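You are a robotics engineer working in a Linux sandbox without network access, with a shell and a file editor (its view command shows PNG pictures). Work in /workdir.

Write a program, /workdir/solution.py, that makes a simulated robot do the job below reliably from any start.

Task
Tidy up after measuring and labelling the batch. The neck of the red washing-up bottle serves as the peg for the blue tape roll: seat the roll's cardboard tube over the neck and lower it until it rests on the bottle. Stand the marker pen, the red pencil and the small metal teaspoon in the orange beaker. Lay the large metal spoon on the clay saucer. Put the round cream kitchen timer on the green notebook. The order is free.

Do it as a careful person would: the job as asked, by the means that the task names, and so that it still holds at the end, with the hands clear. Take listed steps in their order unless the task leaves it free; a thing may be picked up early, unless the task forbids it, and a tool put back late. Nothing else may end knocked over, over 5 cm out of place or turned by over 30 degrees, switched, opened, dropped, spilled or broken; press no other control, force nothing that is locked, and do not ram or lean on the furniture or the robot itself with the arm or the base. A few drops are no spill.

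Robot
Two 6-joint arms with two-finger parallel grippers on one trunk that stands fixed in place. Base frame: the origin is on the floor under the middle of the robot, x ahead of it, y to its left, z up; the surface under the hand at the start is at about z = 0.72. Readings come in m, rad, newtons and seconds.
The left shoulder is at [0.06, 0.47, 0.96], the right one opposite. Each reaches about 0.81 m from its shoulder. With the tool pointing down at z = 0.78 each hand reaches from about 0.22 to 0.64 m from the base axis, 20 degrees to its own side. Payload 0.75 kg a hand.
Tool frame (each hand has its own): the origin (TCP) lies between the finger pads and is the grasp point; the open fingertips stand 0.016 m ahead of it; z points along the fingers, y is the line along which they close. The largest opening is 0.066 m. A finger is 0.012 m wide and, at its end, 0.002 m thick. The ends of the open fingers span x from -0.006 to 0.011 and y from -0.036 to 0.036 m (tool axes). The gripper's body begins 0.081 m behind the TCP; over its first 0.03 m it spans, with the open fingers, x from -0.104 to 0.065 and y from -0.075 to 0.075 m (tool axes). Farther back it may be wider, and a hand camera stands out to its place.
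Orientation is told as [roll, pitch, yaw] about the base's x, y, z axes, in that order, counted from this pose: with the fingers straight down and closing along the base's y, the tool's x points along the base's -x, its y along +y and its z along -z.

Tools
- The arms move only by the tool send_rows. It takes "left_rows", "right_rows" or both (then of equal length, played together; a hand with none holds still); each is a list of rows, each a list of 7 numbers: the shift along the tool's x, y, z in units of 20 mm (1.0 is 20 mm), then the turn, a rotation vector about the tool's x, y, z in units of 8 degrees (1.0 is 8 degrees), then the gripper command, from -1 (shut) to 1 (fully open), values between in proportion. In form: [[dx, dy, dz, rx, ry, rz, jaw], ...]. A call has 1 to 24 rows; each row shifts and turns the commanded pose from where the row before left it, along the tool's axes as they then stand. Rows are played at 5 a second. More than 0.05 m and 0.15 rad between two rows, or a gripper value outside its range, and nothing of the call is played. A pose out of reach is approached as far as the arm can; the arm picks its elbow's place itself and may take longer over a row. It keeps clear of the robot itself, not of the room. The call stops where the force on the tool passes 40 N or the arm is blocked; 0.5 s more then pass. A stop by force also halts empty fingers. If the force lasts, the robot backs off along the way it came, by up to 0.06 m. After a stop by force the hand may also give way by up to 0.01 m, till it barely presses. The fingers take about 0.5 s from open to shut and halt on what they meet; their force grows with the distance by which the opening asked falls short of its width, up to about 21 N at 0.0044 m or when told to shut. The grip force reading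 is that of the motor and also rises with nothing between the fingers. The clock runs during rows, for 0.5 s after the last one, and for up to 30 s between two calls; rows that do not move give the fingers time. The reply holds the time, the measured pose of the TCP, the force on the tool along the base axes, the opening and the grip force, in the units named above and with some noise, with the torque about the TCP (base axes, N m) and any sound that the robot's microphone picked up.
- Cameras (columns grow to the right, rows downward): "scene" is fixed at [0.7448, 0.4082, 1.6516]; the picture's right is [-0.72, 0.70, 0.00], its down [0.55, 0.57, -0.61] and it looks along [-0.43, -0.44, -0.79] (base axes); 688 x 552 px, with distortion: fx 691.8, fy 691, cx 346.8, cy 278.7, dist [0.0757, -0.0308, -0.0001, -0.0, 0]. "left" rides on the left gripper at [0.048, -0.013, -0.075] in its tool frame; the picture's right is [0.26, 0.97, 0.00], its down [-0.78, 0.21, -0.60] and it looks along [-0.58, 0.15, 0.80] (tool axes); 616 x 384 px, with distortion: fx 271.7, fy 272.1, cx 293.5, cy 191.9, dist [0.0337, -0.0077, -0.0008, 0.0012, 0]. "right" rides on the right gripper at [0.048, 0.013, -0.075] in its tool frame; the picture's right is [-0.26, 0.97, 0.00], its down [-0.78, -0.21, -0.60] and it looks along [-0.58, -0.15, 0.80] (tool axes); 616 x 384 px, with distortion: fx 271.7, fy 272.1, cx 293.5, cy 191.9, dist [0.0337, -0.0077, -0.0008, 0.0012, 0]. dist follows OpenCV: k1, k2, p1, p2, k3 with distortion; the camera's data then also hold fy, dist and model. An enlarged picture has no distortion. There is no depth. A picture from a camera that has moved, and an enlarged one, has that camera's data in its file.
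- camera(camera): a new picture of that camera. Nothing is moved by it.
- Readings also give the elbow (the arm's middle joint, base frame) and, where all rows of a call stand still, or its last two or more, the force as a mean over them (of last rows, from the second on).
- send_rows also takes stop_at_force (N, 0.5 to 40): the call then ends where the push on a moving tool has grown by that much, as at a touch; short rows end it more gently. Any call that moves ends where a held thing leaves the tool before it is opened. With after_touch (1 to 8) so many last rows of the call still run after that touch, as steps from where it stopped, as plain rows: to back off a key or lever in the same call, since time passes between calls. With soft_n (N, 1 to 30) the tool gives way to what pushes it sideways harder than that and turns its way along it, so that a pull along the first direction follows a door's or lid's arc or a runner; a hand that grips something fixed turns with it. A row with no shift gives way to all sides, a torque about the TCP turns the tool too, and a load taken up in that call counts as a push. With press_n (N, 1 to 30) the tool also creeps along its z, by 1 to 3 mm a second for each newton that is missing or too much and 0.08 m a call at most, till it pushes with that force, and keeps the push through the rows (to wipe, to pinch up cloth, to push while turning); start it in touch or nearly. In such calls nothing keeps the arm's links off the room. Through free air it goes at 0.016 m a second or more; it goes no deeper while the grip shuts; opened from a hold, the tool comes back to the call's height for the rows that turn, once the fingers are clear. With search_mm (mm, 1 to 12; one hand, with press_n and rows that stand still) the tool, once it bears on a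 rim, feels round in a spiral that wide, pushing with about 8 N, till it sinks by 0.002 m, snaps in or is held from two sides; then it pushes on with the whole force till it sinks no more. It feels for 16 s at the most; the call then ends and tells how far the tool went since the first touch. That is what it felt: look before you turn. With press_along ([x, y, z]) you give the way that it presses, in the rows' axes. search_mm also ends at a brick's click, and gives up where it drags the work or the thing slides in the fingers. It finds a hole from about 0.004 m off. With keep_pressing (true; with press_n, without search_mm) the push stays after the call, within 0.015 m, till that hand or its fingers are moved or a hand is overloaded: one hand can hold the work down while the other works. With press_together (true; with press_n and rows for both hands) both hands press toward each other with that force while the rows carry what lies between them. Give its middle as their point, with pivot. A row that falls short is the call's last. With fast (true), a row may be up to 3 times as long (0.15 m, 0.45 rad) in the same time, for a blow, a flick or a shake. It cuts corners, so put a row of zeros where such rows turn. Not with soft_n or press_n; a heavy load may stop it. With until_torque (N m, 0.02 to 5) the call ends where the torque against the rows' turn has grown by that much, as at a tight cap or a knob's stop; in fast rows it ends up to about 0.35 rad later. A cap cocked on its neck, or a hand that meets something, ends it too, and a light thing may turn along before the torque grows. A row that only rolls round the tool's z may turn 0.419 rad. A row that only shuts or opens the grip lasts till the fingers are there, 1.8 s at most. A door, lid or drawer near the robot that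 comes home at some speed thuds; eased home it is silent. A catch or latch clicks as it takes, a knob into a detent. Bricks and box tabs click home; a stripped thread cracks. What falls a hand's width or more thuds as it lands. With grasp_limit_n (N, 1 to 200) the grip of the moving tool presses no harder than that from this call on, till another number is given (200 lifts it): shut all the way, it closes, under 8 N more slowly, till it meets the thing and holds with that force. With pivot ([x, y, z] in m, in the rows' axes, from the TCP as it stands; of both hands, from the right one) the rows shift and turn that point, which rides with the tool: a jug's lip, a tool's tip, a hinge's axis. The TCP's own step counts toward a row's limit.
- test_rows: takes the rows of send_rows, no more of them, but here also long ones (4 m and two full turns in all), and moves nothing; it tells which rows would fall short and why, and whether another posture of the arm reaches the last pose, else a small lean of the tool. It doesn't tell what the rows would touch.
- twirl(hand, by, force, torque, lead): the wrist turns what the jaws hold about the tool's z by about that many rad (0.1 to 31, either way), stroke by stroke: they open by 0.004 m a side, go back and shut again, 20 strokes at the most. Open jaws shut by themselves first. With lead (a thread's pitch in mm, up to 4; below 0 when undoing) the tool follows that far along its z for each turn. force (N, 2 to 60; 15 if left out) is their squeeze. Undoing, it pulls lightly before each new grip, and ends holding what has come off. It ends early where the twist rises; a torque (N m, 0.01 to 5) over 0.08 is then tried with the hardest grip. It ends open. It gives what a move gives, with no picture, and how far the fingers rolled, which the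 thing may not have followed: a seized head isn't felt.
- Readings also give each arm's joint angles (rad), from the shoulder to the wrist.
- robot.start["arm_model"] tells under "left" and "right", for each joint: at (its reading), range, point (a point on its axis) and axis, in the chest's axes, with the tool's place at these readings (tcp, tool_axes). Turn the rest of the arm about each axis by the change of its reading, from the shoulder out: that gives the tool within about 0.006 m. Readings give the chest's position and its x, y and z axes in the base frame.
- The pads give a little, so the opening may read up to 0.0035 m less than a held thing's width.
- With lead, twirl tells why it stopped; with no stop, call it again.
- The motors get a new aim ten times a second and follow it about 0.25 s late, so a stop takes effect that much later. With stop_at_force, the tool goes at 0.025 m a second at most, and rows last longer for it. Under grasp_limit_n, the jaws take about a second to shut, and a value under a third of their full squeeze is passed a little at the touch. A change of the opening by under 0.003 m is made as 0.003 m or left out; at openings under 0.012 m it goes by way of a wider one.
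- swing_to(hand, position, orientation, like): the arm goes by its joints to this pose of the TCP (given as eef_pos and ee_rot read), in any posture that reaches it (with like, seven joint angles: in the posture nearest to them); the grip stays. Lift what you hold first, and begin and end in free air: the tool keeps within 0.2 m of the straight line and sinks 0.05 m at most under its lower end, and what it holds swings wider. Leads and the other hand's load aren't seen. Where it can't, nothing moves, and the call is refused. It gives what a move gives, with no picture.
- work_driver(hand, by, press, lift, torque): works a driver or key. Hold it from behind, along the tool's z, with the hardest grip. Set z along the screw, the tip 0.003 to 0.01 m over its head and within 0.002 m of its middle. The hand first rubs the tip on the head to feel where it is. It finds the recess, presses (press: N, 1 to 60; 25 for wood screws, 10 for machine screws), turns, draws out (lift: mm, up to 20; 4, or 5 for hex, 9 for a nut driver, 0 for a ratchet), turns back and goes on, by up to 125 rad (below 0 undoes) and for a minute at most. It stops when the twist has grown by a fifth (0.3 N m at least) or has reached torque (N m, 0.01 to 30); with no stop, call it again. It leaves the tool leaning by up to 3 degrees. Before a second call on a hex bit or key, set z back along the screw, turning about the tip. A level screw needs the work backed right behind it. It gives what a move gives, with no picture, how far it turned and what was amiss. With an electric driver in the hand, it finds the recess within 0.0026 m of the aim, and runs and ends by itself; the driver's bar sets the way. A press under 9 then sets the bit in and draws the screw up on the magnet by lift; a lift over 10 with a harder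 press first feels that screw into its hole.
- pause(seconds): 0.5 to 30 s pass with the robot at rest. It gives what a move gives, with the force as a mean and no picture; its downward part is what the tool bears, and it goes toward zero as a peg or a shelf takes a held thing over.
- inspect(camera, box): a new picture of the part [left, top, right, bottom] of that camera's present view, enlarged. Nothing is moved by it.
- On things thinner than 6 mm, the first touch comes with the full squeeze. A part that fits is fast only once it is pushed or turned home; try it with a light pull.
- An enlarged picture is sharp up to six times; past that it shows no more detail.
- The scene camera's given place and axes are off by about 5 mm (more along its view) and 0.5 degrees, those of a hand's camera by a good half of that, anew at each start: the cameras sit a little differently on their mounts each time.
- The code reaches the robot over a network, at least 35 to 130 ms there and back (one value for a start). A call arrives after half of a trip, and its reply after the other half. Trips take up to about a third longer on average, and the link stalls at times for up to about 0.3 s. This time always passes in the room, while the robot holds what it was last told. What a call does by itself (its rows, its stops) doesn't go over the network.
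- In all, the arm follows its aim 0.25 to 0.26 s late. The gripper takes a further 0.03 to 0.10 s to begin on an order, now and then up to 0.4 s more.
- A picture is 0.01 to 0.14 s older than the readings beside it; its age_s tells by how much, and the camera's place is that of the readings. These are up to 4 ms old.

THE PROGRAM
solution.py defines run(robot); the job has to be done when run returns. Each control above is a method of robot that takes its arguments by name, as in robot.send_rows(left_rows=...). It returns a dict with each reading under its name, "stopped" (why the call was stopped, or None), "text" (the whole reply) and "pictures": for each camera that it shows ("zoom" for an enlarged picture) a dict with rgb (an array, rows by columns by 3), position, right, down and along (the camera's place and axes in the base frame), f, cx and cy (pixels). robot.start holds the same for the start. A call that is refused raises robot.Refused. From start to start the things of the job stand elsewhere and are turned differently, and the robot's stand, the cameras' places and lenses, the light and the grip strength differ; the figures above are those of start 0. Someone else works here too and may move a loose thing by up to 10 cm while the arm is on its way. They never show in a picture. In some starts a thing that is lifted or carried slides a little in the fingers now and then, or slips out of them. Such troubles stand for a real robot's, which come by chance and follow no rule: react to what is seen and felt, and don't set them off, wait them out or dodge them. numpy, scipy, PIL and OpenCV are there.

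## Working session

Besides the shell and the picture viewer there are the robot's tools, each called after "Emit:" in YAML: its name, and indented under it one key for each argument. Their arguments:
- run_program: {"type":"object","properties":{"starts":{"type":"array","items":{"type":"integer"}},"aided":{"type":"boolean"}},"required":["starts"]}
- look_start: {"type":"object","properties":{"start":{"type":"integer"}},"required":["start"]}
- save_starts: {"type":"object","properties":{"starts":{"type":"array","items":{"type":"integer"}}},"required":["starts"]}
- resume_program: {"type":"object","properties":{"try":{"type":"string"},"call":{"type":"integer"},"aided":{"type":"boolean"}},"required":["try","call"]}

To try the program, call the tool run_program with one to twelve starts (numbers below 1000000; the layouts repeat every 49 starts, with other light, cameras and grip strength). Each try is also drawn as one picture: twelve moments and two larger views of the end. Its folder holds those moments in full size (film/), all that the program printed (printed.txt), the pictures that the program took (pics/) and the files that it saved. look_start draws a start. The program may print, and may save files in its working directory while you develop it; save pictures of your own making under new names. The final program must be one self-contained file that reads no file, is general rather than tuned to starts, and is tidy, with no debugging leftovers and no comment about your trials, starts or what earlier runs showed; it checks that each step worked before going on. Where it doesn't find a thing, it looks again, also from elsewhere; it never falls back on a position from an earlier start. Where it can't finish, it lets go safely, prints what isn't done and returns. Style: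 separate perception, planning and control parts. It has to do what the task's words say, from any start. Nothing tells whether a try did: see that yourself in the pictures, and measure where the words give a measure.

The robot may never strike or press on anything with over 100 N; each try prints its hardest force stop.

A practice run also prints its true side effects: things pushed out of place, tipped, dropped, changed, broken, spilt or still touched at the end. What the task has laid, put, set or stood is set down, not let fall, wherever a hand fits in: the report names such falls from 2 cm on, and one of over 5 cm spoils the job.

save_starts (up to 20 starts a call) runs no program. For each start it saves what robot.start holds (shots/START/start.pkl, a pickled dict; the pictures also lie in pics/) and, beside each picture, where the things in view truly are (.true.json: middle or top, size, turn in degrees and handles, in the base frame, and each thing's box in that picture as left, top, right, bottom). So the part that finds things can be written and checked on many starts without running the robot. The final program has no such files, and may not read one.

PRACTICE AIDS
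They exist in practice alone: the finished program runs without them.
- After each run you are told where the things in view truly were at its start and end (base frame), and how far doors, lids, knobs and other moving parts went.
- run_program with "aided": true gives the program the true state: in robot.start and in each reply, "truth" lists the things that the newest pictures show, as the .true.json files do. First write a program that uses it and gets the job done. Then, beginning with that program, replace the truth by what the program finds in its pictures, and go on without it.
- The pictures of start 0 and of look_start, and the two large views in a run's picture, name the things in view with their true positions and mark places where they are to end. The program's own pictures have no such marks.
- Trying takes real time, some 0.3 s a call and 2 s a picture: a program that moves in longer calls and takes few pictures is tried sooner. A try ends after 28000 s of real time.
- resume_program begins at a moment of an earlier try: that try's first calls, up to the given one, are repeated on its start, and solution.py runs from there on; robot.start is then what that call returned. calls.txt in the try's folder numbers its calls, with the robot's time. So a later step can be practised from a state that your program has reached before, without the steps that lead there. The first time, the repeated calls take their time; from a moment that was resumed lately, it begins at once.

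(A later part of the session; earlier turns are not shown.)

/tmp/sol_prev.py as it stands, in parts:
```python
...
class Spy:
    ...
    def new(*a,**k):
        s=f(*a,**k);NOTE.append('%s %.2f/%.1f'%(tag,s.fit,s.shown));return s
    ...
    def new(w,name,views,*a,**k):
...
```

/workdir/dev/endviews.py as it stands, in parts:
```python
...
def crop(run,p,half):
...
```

Emit:
run_program:
  starts: [359,360,361,362,363,364]

```text
start 359: the program ran to its end; ended at 555 s after 373 calls; force stops 0; side effects: none; picture: runs/072_start359/film.png
truly, at the start (base frame, m): kitchen timer middle [0.543, -0.255, 0.737], turned 96.0 degrees; notebook middle [0.392, -0.422, 0.726], turned 177.0 degrees; spoon middle [0.274, 0.183, 0.729], turned -94.0 degrees; plant saucer middle [0.516, 0.308, 0.734], turned 9.0 degrees; marker pen middle [0.424, 0.031, 0.729], turned 177.0 degrees; orange beaker middle [0.616, -0.053, 0.778], turned -60.0 degrees; pencil middle [0.382, -0.076, 0.724], turned 2.0 degrees; teaspoon middle [0.471, -0.141, 0.727], turned 18.0 degrees; masking tape middle [0.431, 0.116, 0.732], turned 90.0 degrees; washing-up liquid middle [0.667, 0.152, 0.832], turned 106.0 degrees; dial middle [0.543, -0.255, 0.768], turned to 0.0 degrees (shut 0.0, open 355.0)
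truly, at the end (base frame, m): kitchen timer middle [0.395, -0.419, 0.75], turned 141.0 degrees; notebook middle [0.392, -0.422, 0.726], turned 177.0 degrees; spoon middle [0.476, 0.309, 0.746], turned 1.0 degrees; plant saucer middle [0.516, 0.308, 0.734], turned 9.0 degrees; marker pen middle [0.624, -0.056, 0.787], turned 17.0 degrees; orange beaker middle [0.616, -0.053, 0.778], turned -60.0 degrees; pencil middle [0.618, -0.052, 0.804], turned 155.0 degrees; teaspoon middle [0.631, -0.04, 0.79], turned -146.0 degrees; masking tape middle [0.666, 0.153, 0.861], turned 169.0 degrees; washing-up liquid middle [0.667, 0.152, 0.832], turned 106.0 degrees; dial middle [0.395, -0.419, 0.781], turned to 0.0 degrees (shut 0.0, open 355.0)
truly, parts that move: dial turns from 0 (shut) to 355 (open) degrees: 0 at the start, 0 to 0 on the way, 0 at the end
the teaspoon is not where it was

start 360: the program ran to its end; ended at 765 s after 560 calls; force stops 0; side effects: none; picture: runs/072_start360/film.png
truly, at the start (base frame, m): kitchen timer middle [0.443, -0.092, 0.737], turned 115.0 degrees; notebook middle [0.353, -0.319, 0.726], turned -38.0 degrees; spoon middle [0.261, 0.135, 0.729], turned -91.0 degrees; plant saucer middle [0.531, 0.34, 0.734], turned -10.0 degrees; marker pen middle [0.493, 0.068, 0.729], turned 167.0 degrees; orange beaker middle [0.638, 0.054, 0.778], turned -113.0 degrees; pencil middle [0.297, -0.005, 0.724], turned 16.0 degrees; teaspoon middle [0.283, -0.099, 0.727], turned 1.0 degrees; masking tape middle [0.358, 0.186, 0.732], turned 173.0 degrees; washing-up liquid middle [0.527, 0.184, 0.832], turned -27.0 degrees; dial middle [0.443, -0.092, 0.768], turned to 0.0 degrees (shut 0.0, open 355.0)
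truly, at the end (base frame, m): kitchen timer middle [0.355, -0.321, 0.75], turned 37.0 degrees; notebook middle [0.353, -0.319, 0.726], turned -38.0 degrees; spoon middle [0.491, 0.33, 0.746], turned 16.0 degrees; plant saucer middle [0.531, 0.34, 0.734], turned -10.0 degrees; marker pen middle [0.643, 0.043, 0.79], turned -122.0 degrees; orange beaker middle [0.638, 0.053, 0.778], turned -113.0 degrees; pencil middle [0.657, 0.047, 0.8], turned -62.0 degrees; teaspoon middle [0.635, 0.034, 0.79], turned 102.0 degrees; masking tape middle [0.527, 0.184, 0.861], turned 162.0 degrees; washing-up liquid middle [0.527, 0.184, 0.832], turned -27.0 degrees; dial middle [0.355, -0.321, 0.781], turned to 0.0 degrees (shut 0.0, open 355.0)
truly, parts that move: dial turns from 0 (shut) to 355 (open) degrees: 0 at the start, 0 to 0 on the way, 0 at the end
the timer slid in the fingers and was stood back
the pencil has slipped out of the grip

start 361: the program ran to its end; ended at 582 s after 392 calls; force stops 0; side effects: none; picture: runs/072_start361/film.png
truly, at the start (base frame, m): kitchen timer middle [0.539, -0.268, 0.737], turned -100.0 degrees; notebook middle [0.371, -0.407, 0.726], turned 81.0 degrees; spoon middle [0.236, 0.001, 0.729], turned -90.0 degrees; plant saucer middle [0.476, 0.208, 0.734], turned 89.0 degrees; marker pen middle [0.392, -0.049, 0.729], turned -175.0 degrees; orange beaker middle [0.657, -0.123, 0.778], turned 115.0 degrees; pencil middle [0.31, -0.132, 0.724], turned -172.0 degrees; teaspoon middle [0.45, -0.204, 0.727], turned -90.0 degrees; masking tape middle [0.419, 0.052, 0.732], turned 87.0 degrees; washing-up liquid middle [0.536, -0.03, 0.832], turned 167.0 degrees; dial middle [0.539, -0.268, 0.768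], turned to 0.0 degrees (shut 0.0, open 355.0)
truly, at the end (base frame, m): kitchen timer middle [0.376, -0.4, 0.75], turned 179.0 degrees; notebook middle [0.371, -0.407, 0.726], turned 81.0 degrees; spoon middle [0.438, 0.189, 0.746], turned 36.0 degrees; plant saucer middle [0.476, 0.208, 0.734], turned 89.0 degrees; marker pen middle [0.661, -0.136, 0.788], turned -142.0 degrees; orange beaker middle [0.657, -0.123, 0.778], turned 115.0 degrees; pencil middle [0.638, -0.128, 0.799], turned 60.0 degrees; teaspoon middle [0.666, -0.113, 0.787], turned -140.0 degrees; masking tape middle [0.536, -0.029, 0.861], turned 46.0 degrees; washing-up liquid middle [0.536, -0.03, 0.832], turned 167.0 degrees; dial middle [0.376, -0.4, 0.781], turned to 0.0 degrees (shut 0.0, open 355.0)
truly, parts that move: dial turns from 0 (shut) to 355 (open) degrees: 0 at the start, 0 to 0 on the way, 0 at the end
the timer is not where it was

start 362: the program ran to its end; ended at 514 s after 359 calls; force stops 0; side effects: none; picture: runs/072_start362/film.png
truly, at the start (base frame, m): kitchen timer middle [0.452, -0.285, 0.737], turned -88.0 degrees; notebook middle [0.349, -0.46, 0.726], turned 71.0 degrees; spoon middle [0.238, 0.061, 0.729], turned -101.0 degrees; plant saucer middle [0.465, 0.257, 0.734], turned -8.0 degrees; marker pen middle [0.368, -0.028, 0.729], turned 41.0 degrees; orange beaker middle [0.637, -0.099, 0.778], turned 160.0 degrees; pencil middle [0.354, -0.121, 0.724], turned -169.0 degrees; teaspoon middle [0.265, -0.191, 0.727], turned 5.0 degrees; masking tape middle [0.37, 0.1, 0.732], turned -90.0 degrees; washing-up liquid middle [0.517, -0.01, 0.832], turned -45.0 degrees; dial middle [0.452, -0.285, 0.768], turned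 to 0.0 degrees (shut 0.0, open 355.0); white bottle cap middle [0.731, -0.307, 1.099], turned -46.0 degrees
truly, at the end (base frame, m): kitchen timer middle [0.351, -0.455, 0.75], turned -145.0 degrees; notebook middle [0.349, -0.46, 0.726], turned 71.0 degrees; spoon middle [0.434, 0.281, 0.746], turned -36.0 degrees; plant saucer middle [0.465, 0.257, 0.734], turned -8.0 degrees; marker pen middle [0.655, -0.106, 0.791], turned 30.0 degrees; orange beaker middle [0.64, -0.096, 0.778], turned 160.0 degrees; pencil middle [0.623, -0.107, 0.799], turned 79.0 degrees; teaspoon middle [0.647, -0.09, 0.786], turned -150.0 degrees; masking tape middle [0.515, -0.012, 0.861], turned -126.0 degrees; washing-up liquid middle [0.517, -0.01, 0.832], turned -45.0 degrees; dial middle [0.351, -0.455, 0.781], turned to 0.1 degrees (shut 0.0, open 355.0)
truly, parts that move: dial turns from 0 (shut) to 355 (open) degrees: 0 at the start, 0 to 0.1 on the way, 0.1 at the end

start 363: the program ran to its end; ended at 605 s after 398 calls; force stops 0; side effects: none; picture: runs/072_start363/film.png
truly, at the start (base frame, m): kitchen timer middle [0.508, -0.256, 0.737], turned 6.0 degrees; notebook middle [0.296, -0.242, 0.726], turned 63.0 degrees; spoon middle [0.303, 0.221, 0.729], turned -92.0 degrees; plant saucer middle [0.48, 0.352, 0.734], turned -85.0 degrees; marker pen middle [0.412, 0.042, 0.729], turned 167.0 degrees; orange beaker middle [0.547, -0.008, 0.778], turned 173.0 degrees; pencil middle [0.386, -0.017, 0.724], turned -10.0 degrees; teaspoon middle [0.278, -0.078, 0.727], turned -178.0 degrees; masking tape middle [0.419, 0.151, 0.732], turned 83.0 degrees; washing-up liquid middle [0.663, 0.094, 0.832], turned 150.0 degrees; dial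 middle [0.508, -0.256, 0.768], turned to 0.0 degrees (shut 0.0, open 355.0)
truly, at the end (base frame, m): kitchen timer middle [0.298, -0.241, 0.75], turned 0.0 degrees; notebook middle [0.296, -0.242, 0.726], turned 63.0 degrees; spoon middle [0.44, 0.35, 0.746], turned 1.0 degrees; plant saucer middle [0.48, 0.352, 0.734], turned -85.0 degrees; marker pen middle [0.545, -0.017, 0.787], turned -168.0 degrees; orange beaker middle [0.548, -0.008, 0.778], turned 173.0 degrees; pencil middle [0.545, -0.008, 0.805], turned 98.0 degrees; teaspoon middle [0.554, 0.002, 0.787], turned -141.0 degrees; masking tape middle [0.664, 0.097, 0.861], turned 0.0 degrees; washing-up liquid middle [0.663, 0.094, 0.832], turned 150.0 degrees; dial middle [0.298, -0.241, 0.781], turned to 0.1 degrees (shut 0.0, open 355.0)
truly, parts that move: dial turns from 0 (shut) to 355 (open) degrees: 0 at the start, 0 to 0.1 on the way, 0.1 at the end
the timer is not where it was

start 364: the program ran to its end; ended at 509 s after 347 calls; force stops 0; side effects: none; picture: runs/072_start364/film.png
truly, at the start (base frame, m): kitchen timer middle [0.524, -0.406, 0.737], turned 98.0 degrees; notebook middle [0.318, -0.439, 0.726], turned -111.0 degrees; spoon middle [0.223, -0.028, 0.729], turned -87.0 degrees; plant saucer middle [0.42, 0.19, 0.734], turned -90.0 degrees; marker pen middle [0.482, -0.083, 0.729], turned -103.0 degrees; orange beaker middle [0.577, -0.145, 0.778], turned 19.0 degrees; pencil middle [0.295, -0.145, 0.724], turned -179.0 degrees; teaspoon middle [0.328, -0.248, 0.727], turned -30.0 degrees; masking tape middle [0.358, 0.019, 0.732], turned 158.0 degrees; washing-up liquid middle [0.579, -0.009, 0.832], turned -82.0 degrees; dial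 middle [0.524, -0.406, 0.768], turned to 0.0 degrees (shut 0.0, open 355.0); white bottle cap middle [0.731, -0.357, 1.099], turned -46.0 degrees
truly, at the end (base frame, m): kitchen timer middle [0.32, -0.44, 0.75], turned 28.0 degrees; notebook middle [0.318, -0.439, 0.726], turned -111.0 degrees; spoon middle [0.403, 0.152, 0.746], turned 58.0 degrees; plant saucer middle [0.42, 0.19, 0.734], turned -90.0 degrees; marker pen middle [0.579, -0.136, 0.788], turned 39.0 degrees; orange beaker middle [0.578, -0.145, 0.778], turned 19.0 degrees; pencil middle [0.576, -0.141, 0.803], turned -102.0 degrees; teaspoon middle [0.595, -0.139, 0.789], turned -155.0 degrees; masking tape middle [0.577, -0.01, 0.861], turned 116.0 degrees; washing-up liquid middle [0.579, -0.009, 0.832], turned -82.0 degrees; dial middle [0.32, -0.44, 0.781], turned to 0.0 degrees (shut 0.0, open 355.0)
truly, parts that move: dial turns from 0 (shut) to 355 (open) degrees: 0 at the start, 0 to 0 on the way, 0 at the end
```

Emit:
run_program:
  starts: [365,366,367,368,369,370,371]

```text
start 365: the program ran to its end; ended at 683 s after 500 calls; force stops 0; side effects: none; picture: runs/073_start365/film.png
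truly, at the start (base frame, m): kitchen timer middle [0.514, -0.236, 0.737], turned 29.0 degrees; notebook middle [0.362, -0.472, 0.726], turned -71.0 degrees; spoon middle [0.246, 0.141, 0.729], turned -77.0 degrees; plant saucer middle [0.501, 0.259, 0.734], turned 97.0 degrees; marker pen middle [0.247, -0.056, 0.729], turned -17.0 degrees; orange beaker middle [0.67, -0.076, 0.778], turned 134.0 degrees; pencil middle [0.38, -0.12, 0.724], turned 0.0 degrees; teaspoon middle [0.311, -0.169, 0.727], turned -16.0 degrees; masking tape middle [0.421, 0.054, 0.732], turned 169.0 degrees; washing-up liquid middle [0.54, -0.045, 0.832], turned -83.0 degrees; dial middle [0.514, -0.236, 0.768], turned to 0.0 degrees (shut 0.0, open 355.0); white bottle cap middle [0.731, -0.307, 1.099], turned -46.0 degrees
truly, at the end (base frame, m): kitchen timer middle [0.361, -0.474, 0.75], turned -38.0 degrees; notebook middle [0.362, -0.472, 0.726], turned -71.0 degrees; spoon middle [0.534, 0.283, 0.746], turned -138.0 degrees; plant saucer middle [0.501, 0.259, 0.734], turned 97.0 degrees; marker pen middle [0.668, -0.084, 0.787], turned -159.0 degrees; orange beaker middle [0.67, -0.075, 0.778], turned 134.0 degrees; pencil middle [0.676, -0.081, 0.804], turned 68.0 degrees; teaspoon middle [0.668, -0.064, 0.787], turned -107.0 degrees; masking tape middle [0.539, -0.043, 0.858], turned 149.0 degrees; washing-up liquid middle [0.54, -0.045, 0.832], turned -82.0 degrees; dial middle [0.361, -0.474, 0.781], turned to 0.1 degrees (shut 0.0, open 355.0)
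truly, parts that move: dial turns from 0 (shut) to 355 (open) degrees: 0 at the start, 0 to 0.1 on the way, 0.1 at the end
the timer is not where it was
the left arm was stopped: stopped in row 7 (left hand): the held thing left the tool; the commanded pose is now the measured one

start 366: the program ran to its end; ended at 542 s after 368 calls; force stops 0; side effects: none; picture: runs/073_start366/film.png
truly, at the start (base frame, m): kitchen timer middle [0.513, -0.152, 0.737], turned -154.0 degrees; notebook middle [0.31, -0.305, 0.726], turned -128.0 degrees; spoon middle [0.26, 0.18, 0.729], turned -90.0 degrees; plant saucer middle [0.42, 0.34, 0.734], turned -90.0 degrees; marker pen middle [0.388, 0.105, 0.729], turned -178.0 degrees; orange beaker middle [0.657, 0.045, 0.778], turned -82.0 degrees; pencil middle [0.339, 0.014, 0.724], turned 4.0 degrees; teaspoon middle [0.323, -0.101, 0.727], turned -55.0 degrees; masking tape middle [0.417, 0.193, 0.732], turned -89.0 degrees; washing-up liquid middle [0.562, 0.234, 0.832], turned 109.0 degrees; dial middle [0.513, -0.152, 0.768], turned to 0.0 degrees (shut 0.0, open 355.0)
truly, at the end (base frame, m): kitchen timer middle [0.311, -0.303, 0.75], turned 145.0 degrees; notebook middle [0.31, -0.305, 0.726], turned -128.0 degrees; spoon middle [0.387, 0.364, 0.746], turned -38.0 degrees; plant saucer middle [0.42, 0.34, 0.734], turned -90.0 degrees; marker pen middle [0.661, 0.058, 0.789], turned 117.0 degrees; orange beaker middle [0.657, 0.045, 0.778], turned -82.0 degrees; pencil middle [0.66, 0.036, 0.806], turned -128.0 degrees; teaspoon middle [0.664, 0.034, 0.788], turned 147.0 degrees; masking tape middle [0.559, 0.233, 0.861], turned -95.0 degrees; washing-up liquid middle [0.562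, 0.234, 0.832], turned 109.0 degrees; dial middle [0.311, -0.303, 0.781], turned to 0.0 degrees (shut 0.0, open 355.0)
truly, parts that move: dial turns from 0 (shut) to 355 (open) degrees: 0 at the start, 0 to 0 on the way, 0 at the end

start 367: the program ran to its end; ended at 767 s after 504 calls; force stops 0; side effects: none; picture: runs/073_start367/film.png
truly, at the start (base frame, m): kitchen timer middle [0.512, -0.331, 0.737], turned -64.0 degrees; notebook middle [0.336, -0.469, 0.726], turned 152.0 degrees; spoon middle [0.244, 0.069, 0.729], turned -92.0 degrees; plant saucer middle [0.457, 0.255, 0.734], turned 175.0 degrees; marker pen middle [0.387, -0.059, 0.729], turned 160.0 degrees; orange beaker middle [0.557, -0.06, 0.778], turned -8.0 degrees; pencil middle [0.311, -0.145, 0.724], turned -12.0 degrees; teaspoon middle [0.482, -0.203, 0.727], turned 163.0 degrees; masking tape middle [0.352, 0.091, 0.732], turned -93.0 degrees; washing-up liquid middle [0.629, 0.097, 0.832], turned -178.0 degrees; dial middle [0.512, -0.331, 0.768], turned to 0.0 degrees (shut 0.0, open 355.0); white bottle cap middle [0.731, -0.307, 1.099], turned -46.0 degrees; big vinegar bottle middle [0.731, -0.307, 0.913], turned -46.0 degrees
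truly, at the end (base frame, m): kitchen timer middle [0.334, -0.463, 0.75], turned -121.0 degrees; notebook middle [0.336, -0.469, 0.726], turned 152.0 degrees; spoon middle [0.447, 0.209, 0.747], turned 65.0 degrees; plant saucer middle [0.457, 0.255, 0.734], turned 175.0 degrees; marker pen middle [0.566, -0.078, 0.791], turned 95.0 degrees; orange beaker middle [0.558, -0.06, 0.778], turned -8.0 degrees; pencil middle [0.538, -0.062, 0.8], turned 54.0 degrees; teaspoon middle [0.568, -0.061, 0.786], turned 174.0 degrees; masking tape middle [0.625, 0.097, 0.858], turned -49.0 degrees; washing-up liquid middle [0.629, 0.097, 0.833], turned -179.0 degrees; dial middle [0.334, -0.463, 0.781], turned to 0.0 degrees (shut 0.0, open 355.0)
truly, parts that move: dial turns from 0 (shut) to 355 (open) degrees: 0 at the start, 0 to 0 on the way, 0 at the end
the left arm was stopped: stopped in row 7 (left hand): the held thing left the tool; the commanded pose is now the measured one
the right arm was stopped: stopped in row 6 (right hand): the held thing left the tool; the commanded pose is now the measured one
the right arm was stopped: stopped in row 8 (right hand): the held thing left the tool; the commanded pose is now the measured one

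start 368: the program ran to its end; ended at 527 s after 357 calls; force stops 0; side effects: none; picture: runs/073_start368/film.png
truly, at the start (base frame, m): kitchen timer middle [0.574, -0.234, 0.737], turned -161.0 degrees; notebook middle [0.384, -0.454, 0.726], turned -97.0 degrees; spoon middle [0.287, 0.084, 0.729], turned -98.0 degrees; plant saucer middle [0.489, 0.266, 0.734], turned 91.0 degrees; marker pen middle [0.344, -0.066, 0.729], turned 161.0 degrees; orange beaker middle [0.642, -0.027, 0.778], turned -144.0 degrees; pencil middle [0.321, -0.14, 0.724], turned 173.0 degrees; teaspoon middle [0.397, -0.247, 0.727], turned -5.0 degrees; masking tape middle [0.456, 0.077, 0.732], turned -103.0 degrees; washing-up liquid middle [0.639, 0.137, 0.832], turned 78.0 degrees
truly, at the end (base frame, m): kitchen timer middle [0.386, -0.453, 0.75], turned 114.0 degrees; notebook middle [0.384, -0.454, 0.726], turned -97.0 degrees; spoon middle [0.45, 0.266, 0.746], turned -1.0 degrees; plant saucer middle [0.489, 0.266, 0.734], turned 91.0 degrees; marker pen middle [0.627, -0.025, 0.789], turned 28.0 degrees; orange beaker middle [0.642, -0.027, 0.778], turned -144.0 degrees; pencil middle [0.646, -0.012, 0.798], turned -78.0 degrees; teaspoon middle [0.618, -0.044, 0.791], turned 39.0 degrees; masking tape middle [0.64, 0.137, 0.861], turned -127.0 degrees; washing-up liquid middle [0.639, 0.137, 0.832], turned 78.0 degrees; dial middle [0.386, -0.453, 0.781], turned to 0.0 degrees (shut 0.0, open 355.0)
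truly, parts that move: dial turns from 0 (shut) to 355 (open) degrees: 0 at the start, 0 to 0 on the way, 0 at the end

start 369: the program ran to its end; ended at 677 s after 438 calls; force stops 0; side effects: none; picture: runs/073_start369/film.png
truly, at the start (base frame, m): kitchen timer middle [0.496, -0.206, 0.737], turned 78.0 degrees; notebook middle [0.306, -0.326, 0.726], turned 45.0 degrees; spoon middle [0.256, 0.259, 0.729], turned 56.0 degrees; plant saucer middle [0.42, 0.34, 0.734], turned -90.0 degrees; marker pen middle [0.38, 0.06, 0.729], turned 0.0 degrees; orange beaker middle [0.663, 0.062, 0.778], turned 145.0 degrees; pencil middle [0.32, -0.024, 0.724], turned -10.0 degrees; teaspoon middle [0.363, -0.089, 0.727], turned -174.0 degrees; masking tape middle [0.398, 0.188, 0.732], turned 93.0 degrees; washing-up liquid middle [0.617, 0.227, 0.832], turned 37.0 degrees; dial middle [0.496, -0.206, 0.768], turned to 0.0 degrees (shut 0.0, open 355.0)
truly, at the end (base frame, m): kitchen timer middle [0.308, -0.324, 0.75], turned 130.0 degrees; notebook middle [0.306, -0.326, 0.726], turned 45.0 degrees; spoon middle [0.546, 0.378, 0.747], turned -144.0 degrees; plant saucer middle [0.516, 0.348, 0.734], turned -90.0 degrees; marker pen middle [0.65, 0.071, 0.789], turned 11.0 degrees; orange beaker middle [0.663, 0.062, 0.778], turned 145.0 degrees; pencil middle [0.66, 0.077, 0.798], turned -53.0 degrees; teaspoon middle [0.643, 0.041, 0.791], turned 44.0 degrees; masking tape middle [0.617, 0.226, 0.861], turned 43.0 degrees; washing-up liquid middle [0.617, 0.227, 0.832], turned 37.0 degrees; dial middle [0.308, -0.324, 0.781], turned to 0.0 degrees (shut 0.0, open 355.0)
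truly, parts that move: dial turns from 0 (shut) to 355 (open) degrees: 0 at the start, 0 to 0 on the way, 0 at the end

start 370: the program ran to its end; ended at 518 s after 349 calls; force stops 0; side effects: none; picture: runs/073_start370/film.png
truly, at the start (base frame, m): kitchen timer middle [0.544, -0.182, 0.737], turned -59.0 degrees; notebook middle [0.346, -0.309, 0.726], turned 55.0 degrees; spoon middle [0.275, 0.239, 0.729], turned 97.0 degrees; plant saucer middle [0.593, 0.371, 0.734], turned 79.0 degrees; marker pen middle [0.41, 0.146, 0.729], turned 0.0 degrees; orange beaker middle [0.564, 0.01, 0.778], turned 149.0 degrees; pencil middle [0.367, 0.014, 0.724], turned -176.0 degrees; teaspoon middle [0.388, -0.04, 0.727], turned -164.0 degrees; masking tape middle [0.415, 0.312, 0.732], turned 75.0 degrees; washing-up liquid middle [0.635, 0.126, 0.832], turned -22.0 degrees; dial middle [0.544, -0.182, 0.768], turned to 0.0 degrees (shut 0.0, open 355.0)
truly, at the end (base frame, m): kitchen timer middle [0.347, -0.303, 0.75], turned -127.0 degrees; notebook middle [0.346, -0.309, 0.726], turned 55.0 degrees; spoon middle [0.56, 0.347, 0.746], turned 33.0 degrees; plant saucer middle [0.593, 0.371, 0.734], turned 80.0 degrees; marker pen middle [0.58, -0.006, 0.791], turned 81.0 degrees; orange beaker middle [0.565, 0.011, 0.778], turned 149.0 degrees; pencil middle [0.562, -0.004, 0.799], turned -78.0 degrees; teaspoon middle [0.572, 0.019, 0.787], turned -131.0 degrees; masking tape middle [0.634, 0.126, 0.861], turned -63.0 degrees; washing-up liquid middle [0.635, 0.126, 0.832], turned -22.0 degrees; dial middle [0.347, -0.303, 0.781], turned to 0.0 degrees (shut 0.0, open 355.0)
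truly, parts that move: dial turns from 0 (shut) to 355 (open) degrees: 0 at the start, 0 to 0 on the way, 0 at the end

start 371: the program ran to its end; ended at 542 s after 383 calls; force stops 0; side effects: none; picture: runs/073_start371/film.png
truly, at the start (base frame, m): kitchen timer middle [0.531, -0.219, 0.737], turned 63.0 degrees; notebook middle [0.346, -0.37, 0.726], turned -78.0 degrees; spoon middle [0.301, 0.122, 0.729], turned 94.0 degrees; plant saucer middle [0.47, 0.19, 0.734], turned -90.0 degrees; marker pen middle [0.492, -0.083, 0.729], turned 8.0 degrees; orange beaker middle [0.706, -0.121, 0.778], turned -180.0 degrees; pencil middle [0.42, -0.155, 0.724], turned 2.0 degrees; teaspoon middle [0.332, -0.22, 0.727], turned 170.0 degrees; masking tape middle [0.443, 0.016, 0.732], turned 9.0 degrees; washing-up liquid middle [0.658, 0.124, 0.832], turned 16.0 degrees; dial middle [0.531, -0.219, 0.768], turned to 0.0 degrees (shut 0.0, open 355.0); big vinegar bottle middle [0.781, -0.357, 0.913], turned -46.0 degrees
truly, at the end (base frame, m): kitchen timer middle [0.348, -0.37, 0.75], turned -1.0 degrees; notebook middle [0.346, -0.37, 0.726], turned -78.0 degrees; spoon middle [0.448, 0.158, 0.746], turned 57.0 degrees; plant saucer middle [0.47, 0.19, 0.734], turned -90.0 degrees; marker pen middle [0.696, -0.124, 0.788], turned 16.0 degrees; orange beaker middle [0.706, -0.121, 0.778], turned -179.0 degrees; pencil middle [0.7, -0.118, 0.805], turned 70.0 degrees; teaspoon middle [0.682, -0.139, 0.791], turned 28.0 degrees; masking tape middle [0.658, 0.124, 0.861], turned -2.0 degrees; washing-up liquid middle [0.658, 0.124, 0.832], turned 16.0 degrees; dial middle [0.348, -0.37, 0.781], turned to 0.0 degrees (shut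 0.0, open 355.0)
truly, parts that move: dial turns from 0 (shut) to 355 (open) degrees: 0 at the start, 0 to 0 on the way, 0 at the end
```

```bash
cd /workdir && python - <<'E'
import glob,json
import numpy as np
from PIL import Image,ImageDraw
runs=sorted(glob.glob('runs/07[23]_start*'))
W=Image.new('RGB',(1550,960));D=ImageDraw.Draw(W)
for k,r in enumerate(runs):
    im=Image.open(sorted(glob.glob(f'{r}/film/*.png'))[-1]).convert('RGB');w,h=im.size
    W.paste(im.crop((int(w*.11),0,int(w*.89),h)).resize((310,320),Image.LANCZOS),(310*(k%5),320*(k//5)));D.text((310*(k%5)+3,320*(k//5)+3),r[-3:],fill='yellow')
W.save('dev/m.png')
fs=sorted(glob.glob('runs/073_start369/film/*.png'))[4:10]
W=Image.new('RGB',(1200,820));D=ImageDraw.Draw(W)
for k,f in enumerate(fs):
    im=Image.open(f).convert('RGB');w,h=im.size
    W.paste(im.crop((int(w*.11),0,int(w*.89),h)).resize((400,410),Image.LANCZOS),(400*(k%3),410*(k//3)));D.text((400*(k%3)+3,410*(k//3)+3),f.split('/')[-1],fill='yellow')
W.save('dev/m2.png')
E
md5sum solution.py dev/solution_v15.py runs/07[23]_start*/solution.py | awk '{print $1}' | sort | uniq -c; grep -l "not done" runs/07[23]_start*/printed.txt
```

```text
     15 dc49a1847a64a44516fe59aad0facde1
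```

View /workdir/dev/m.png

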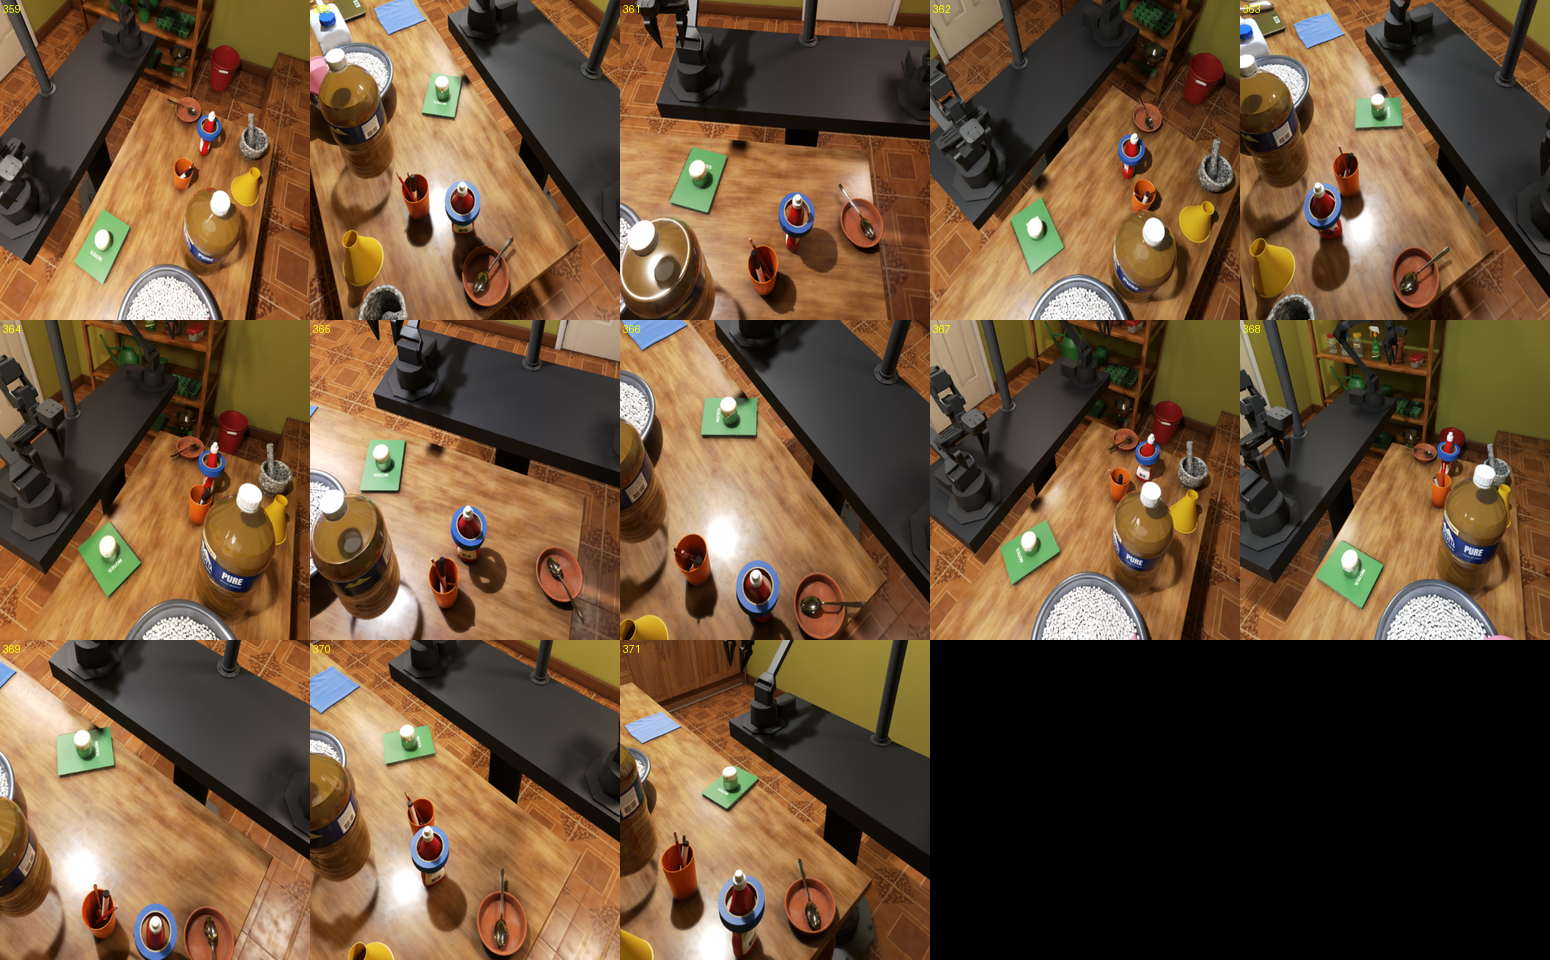

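View /workdir/dev/m2.png

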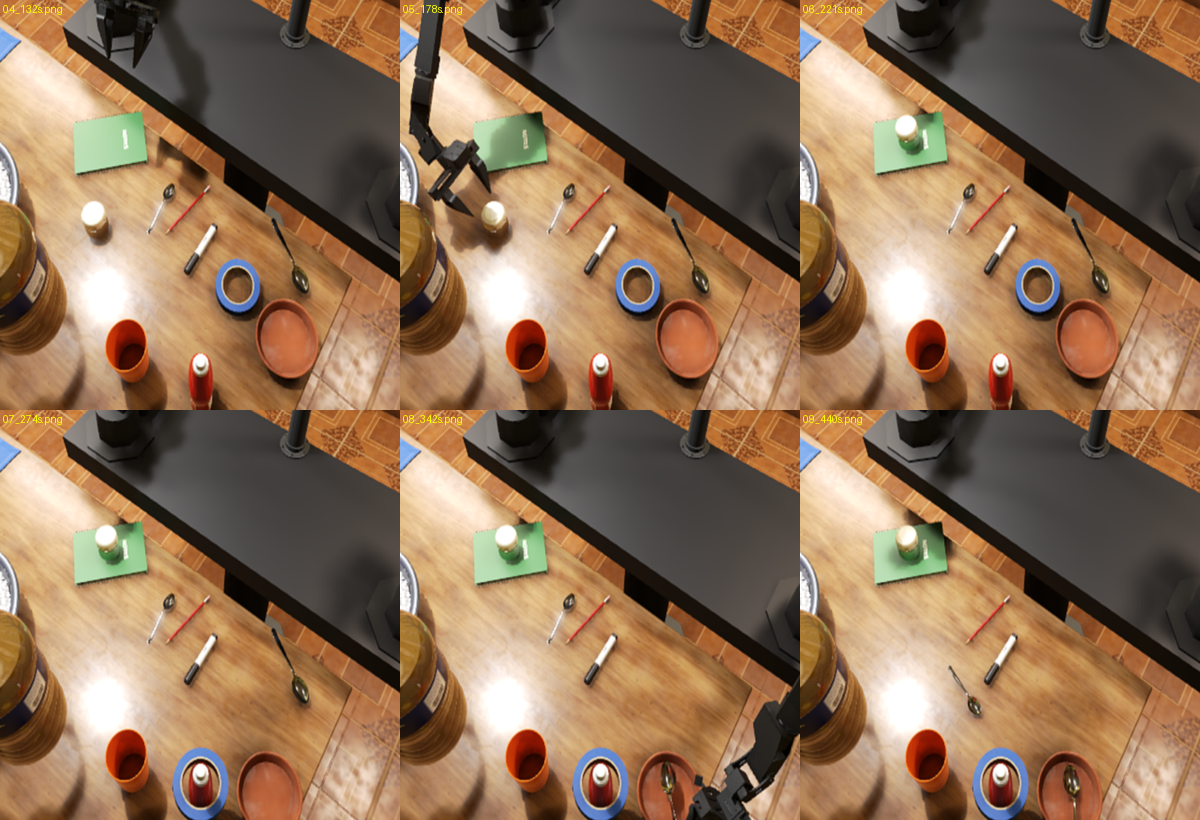

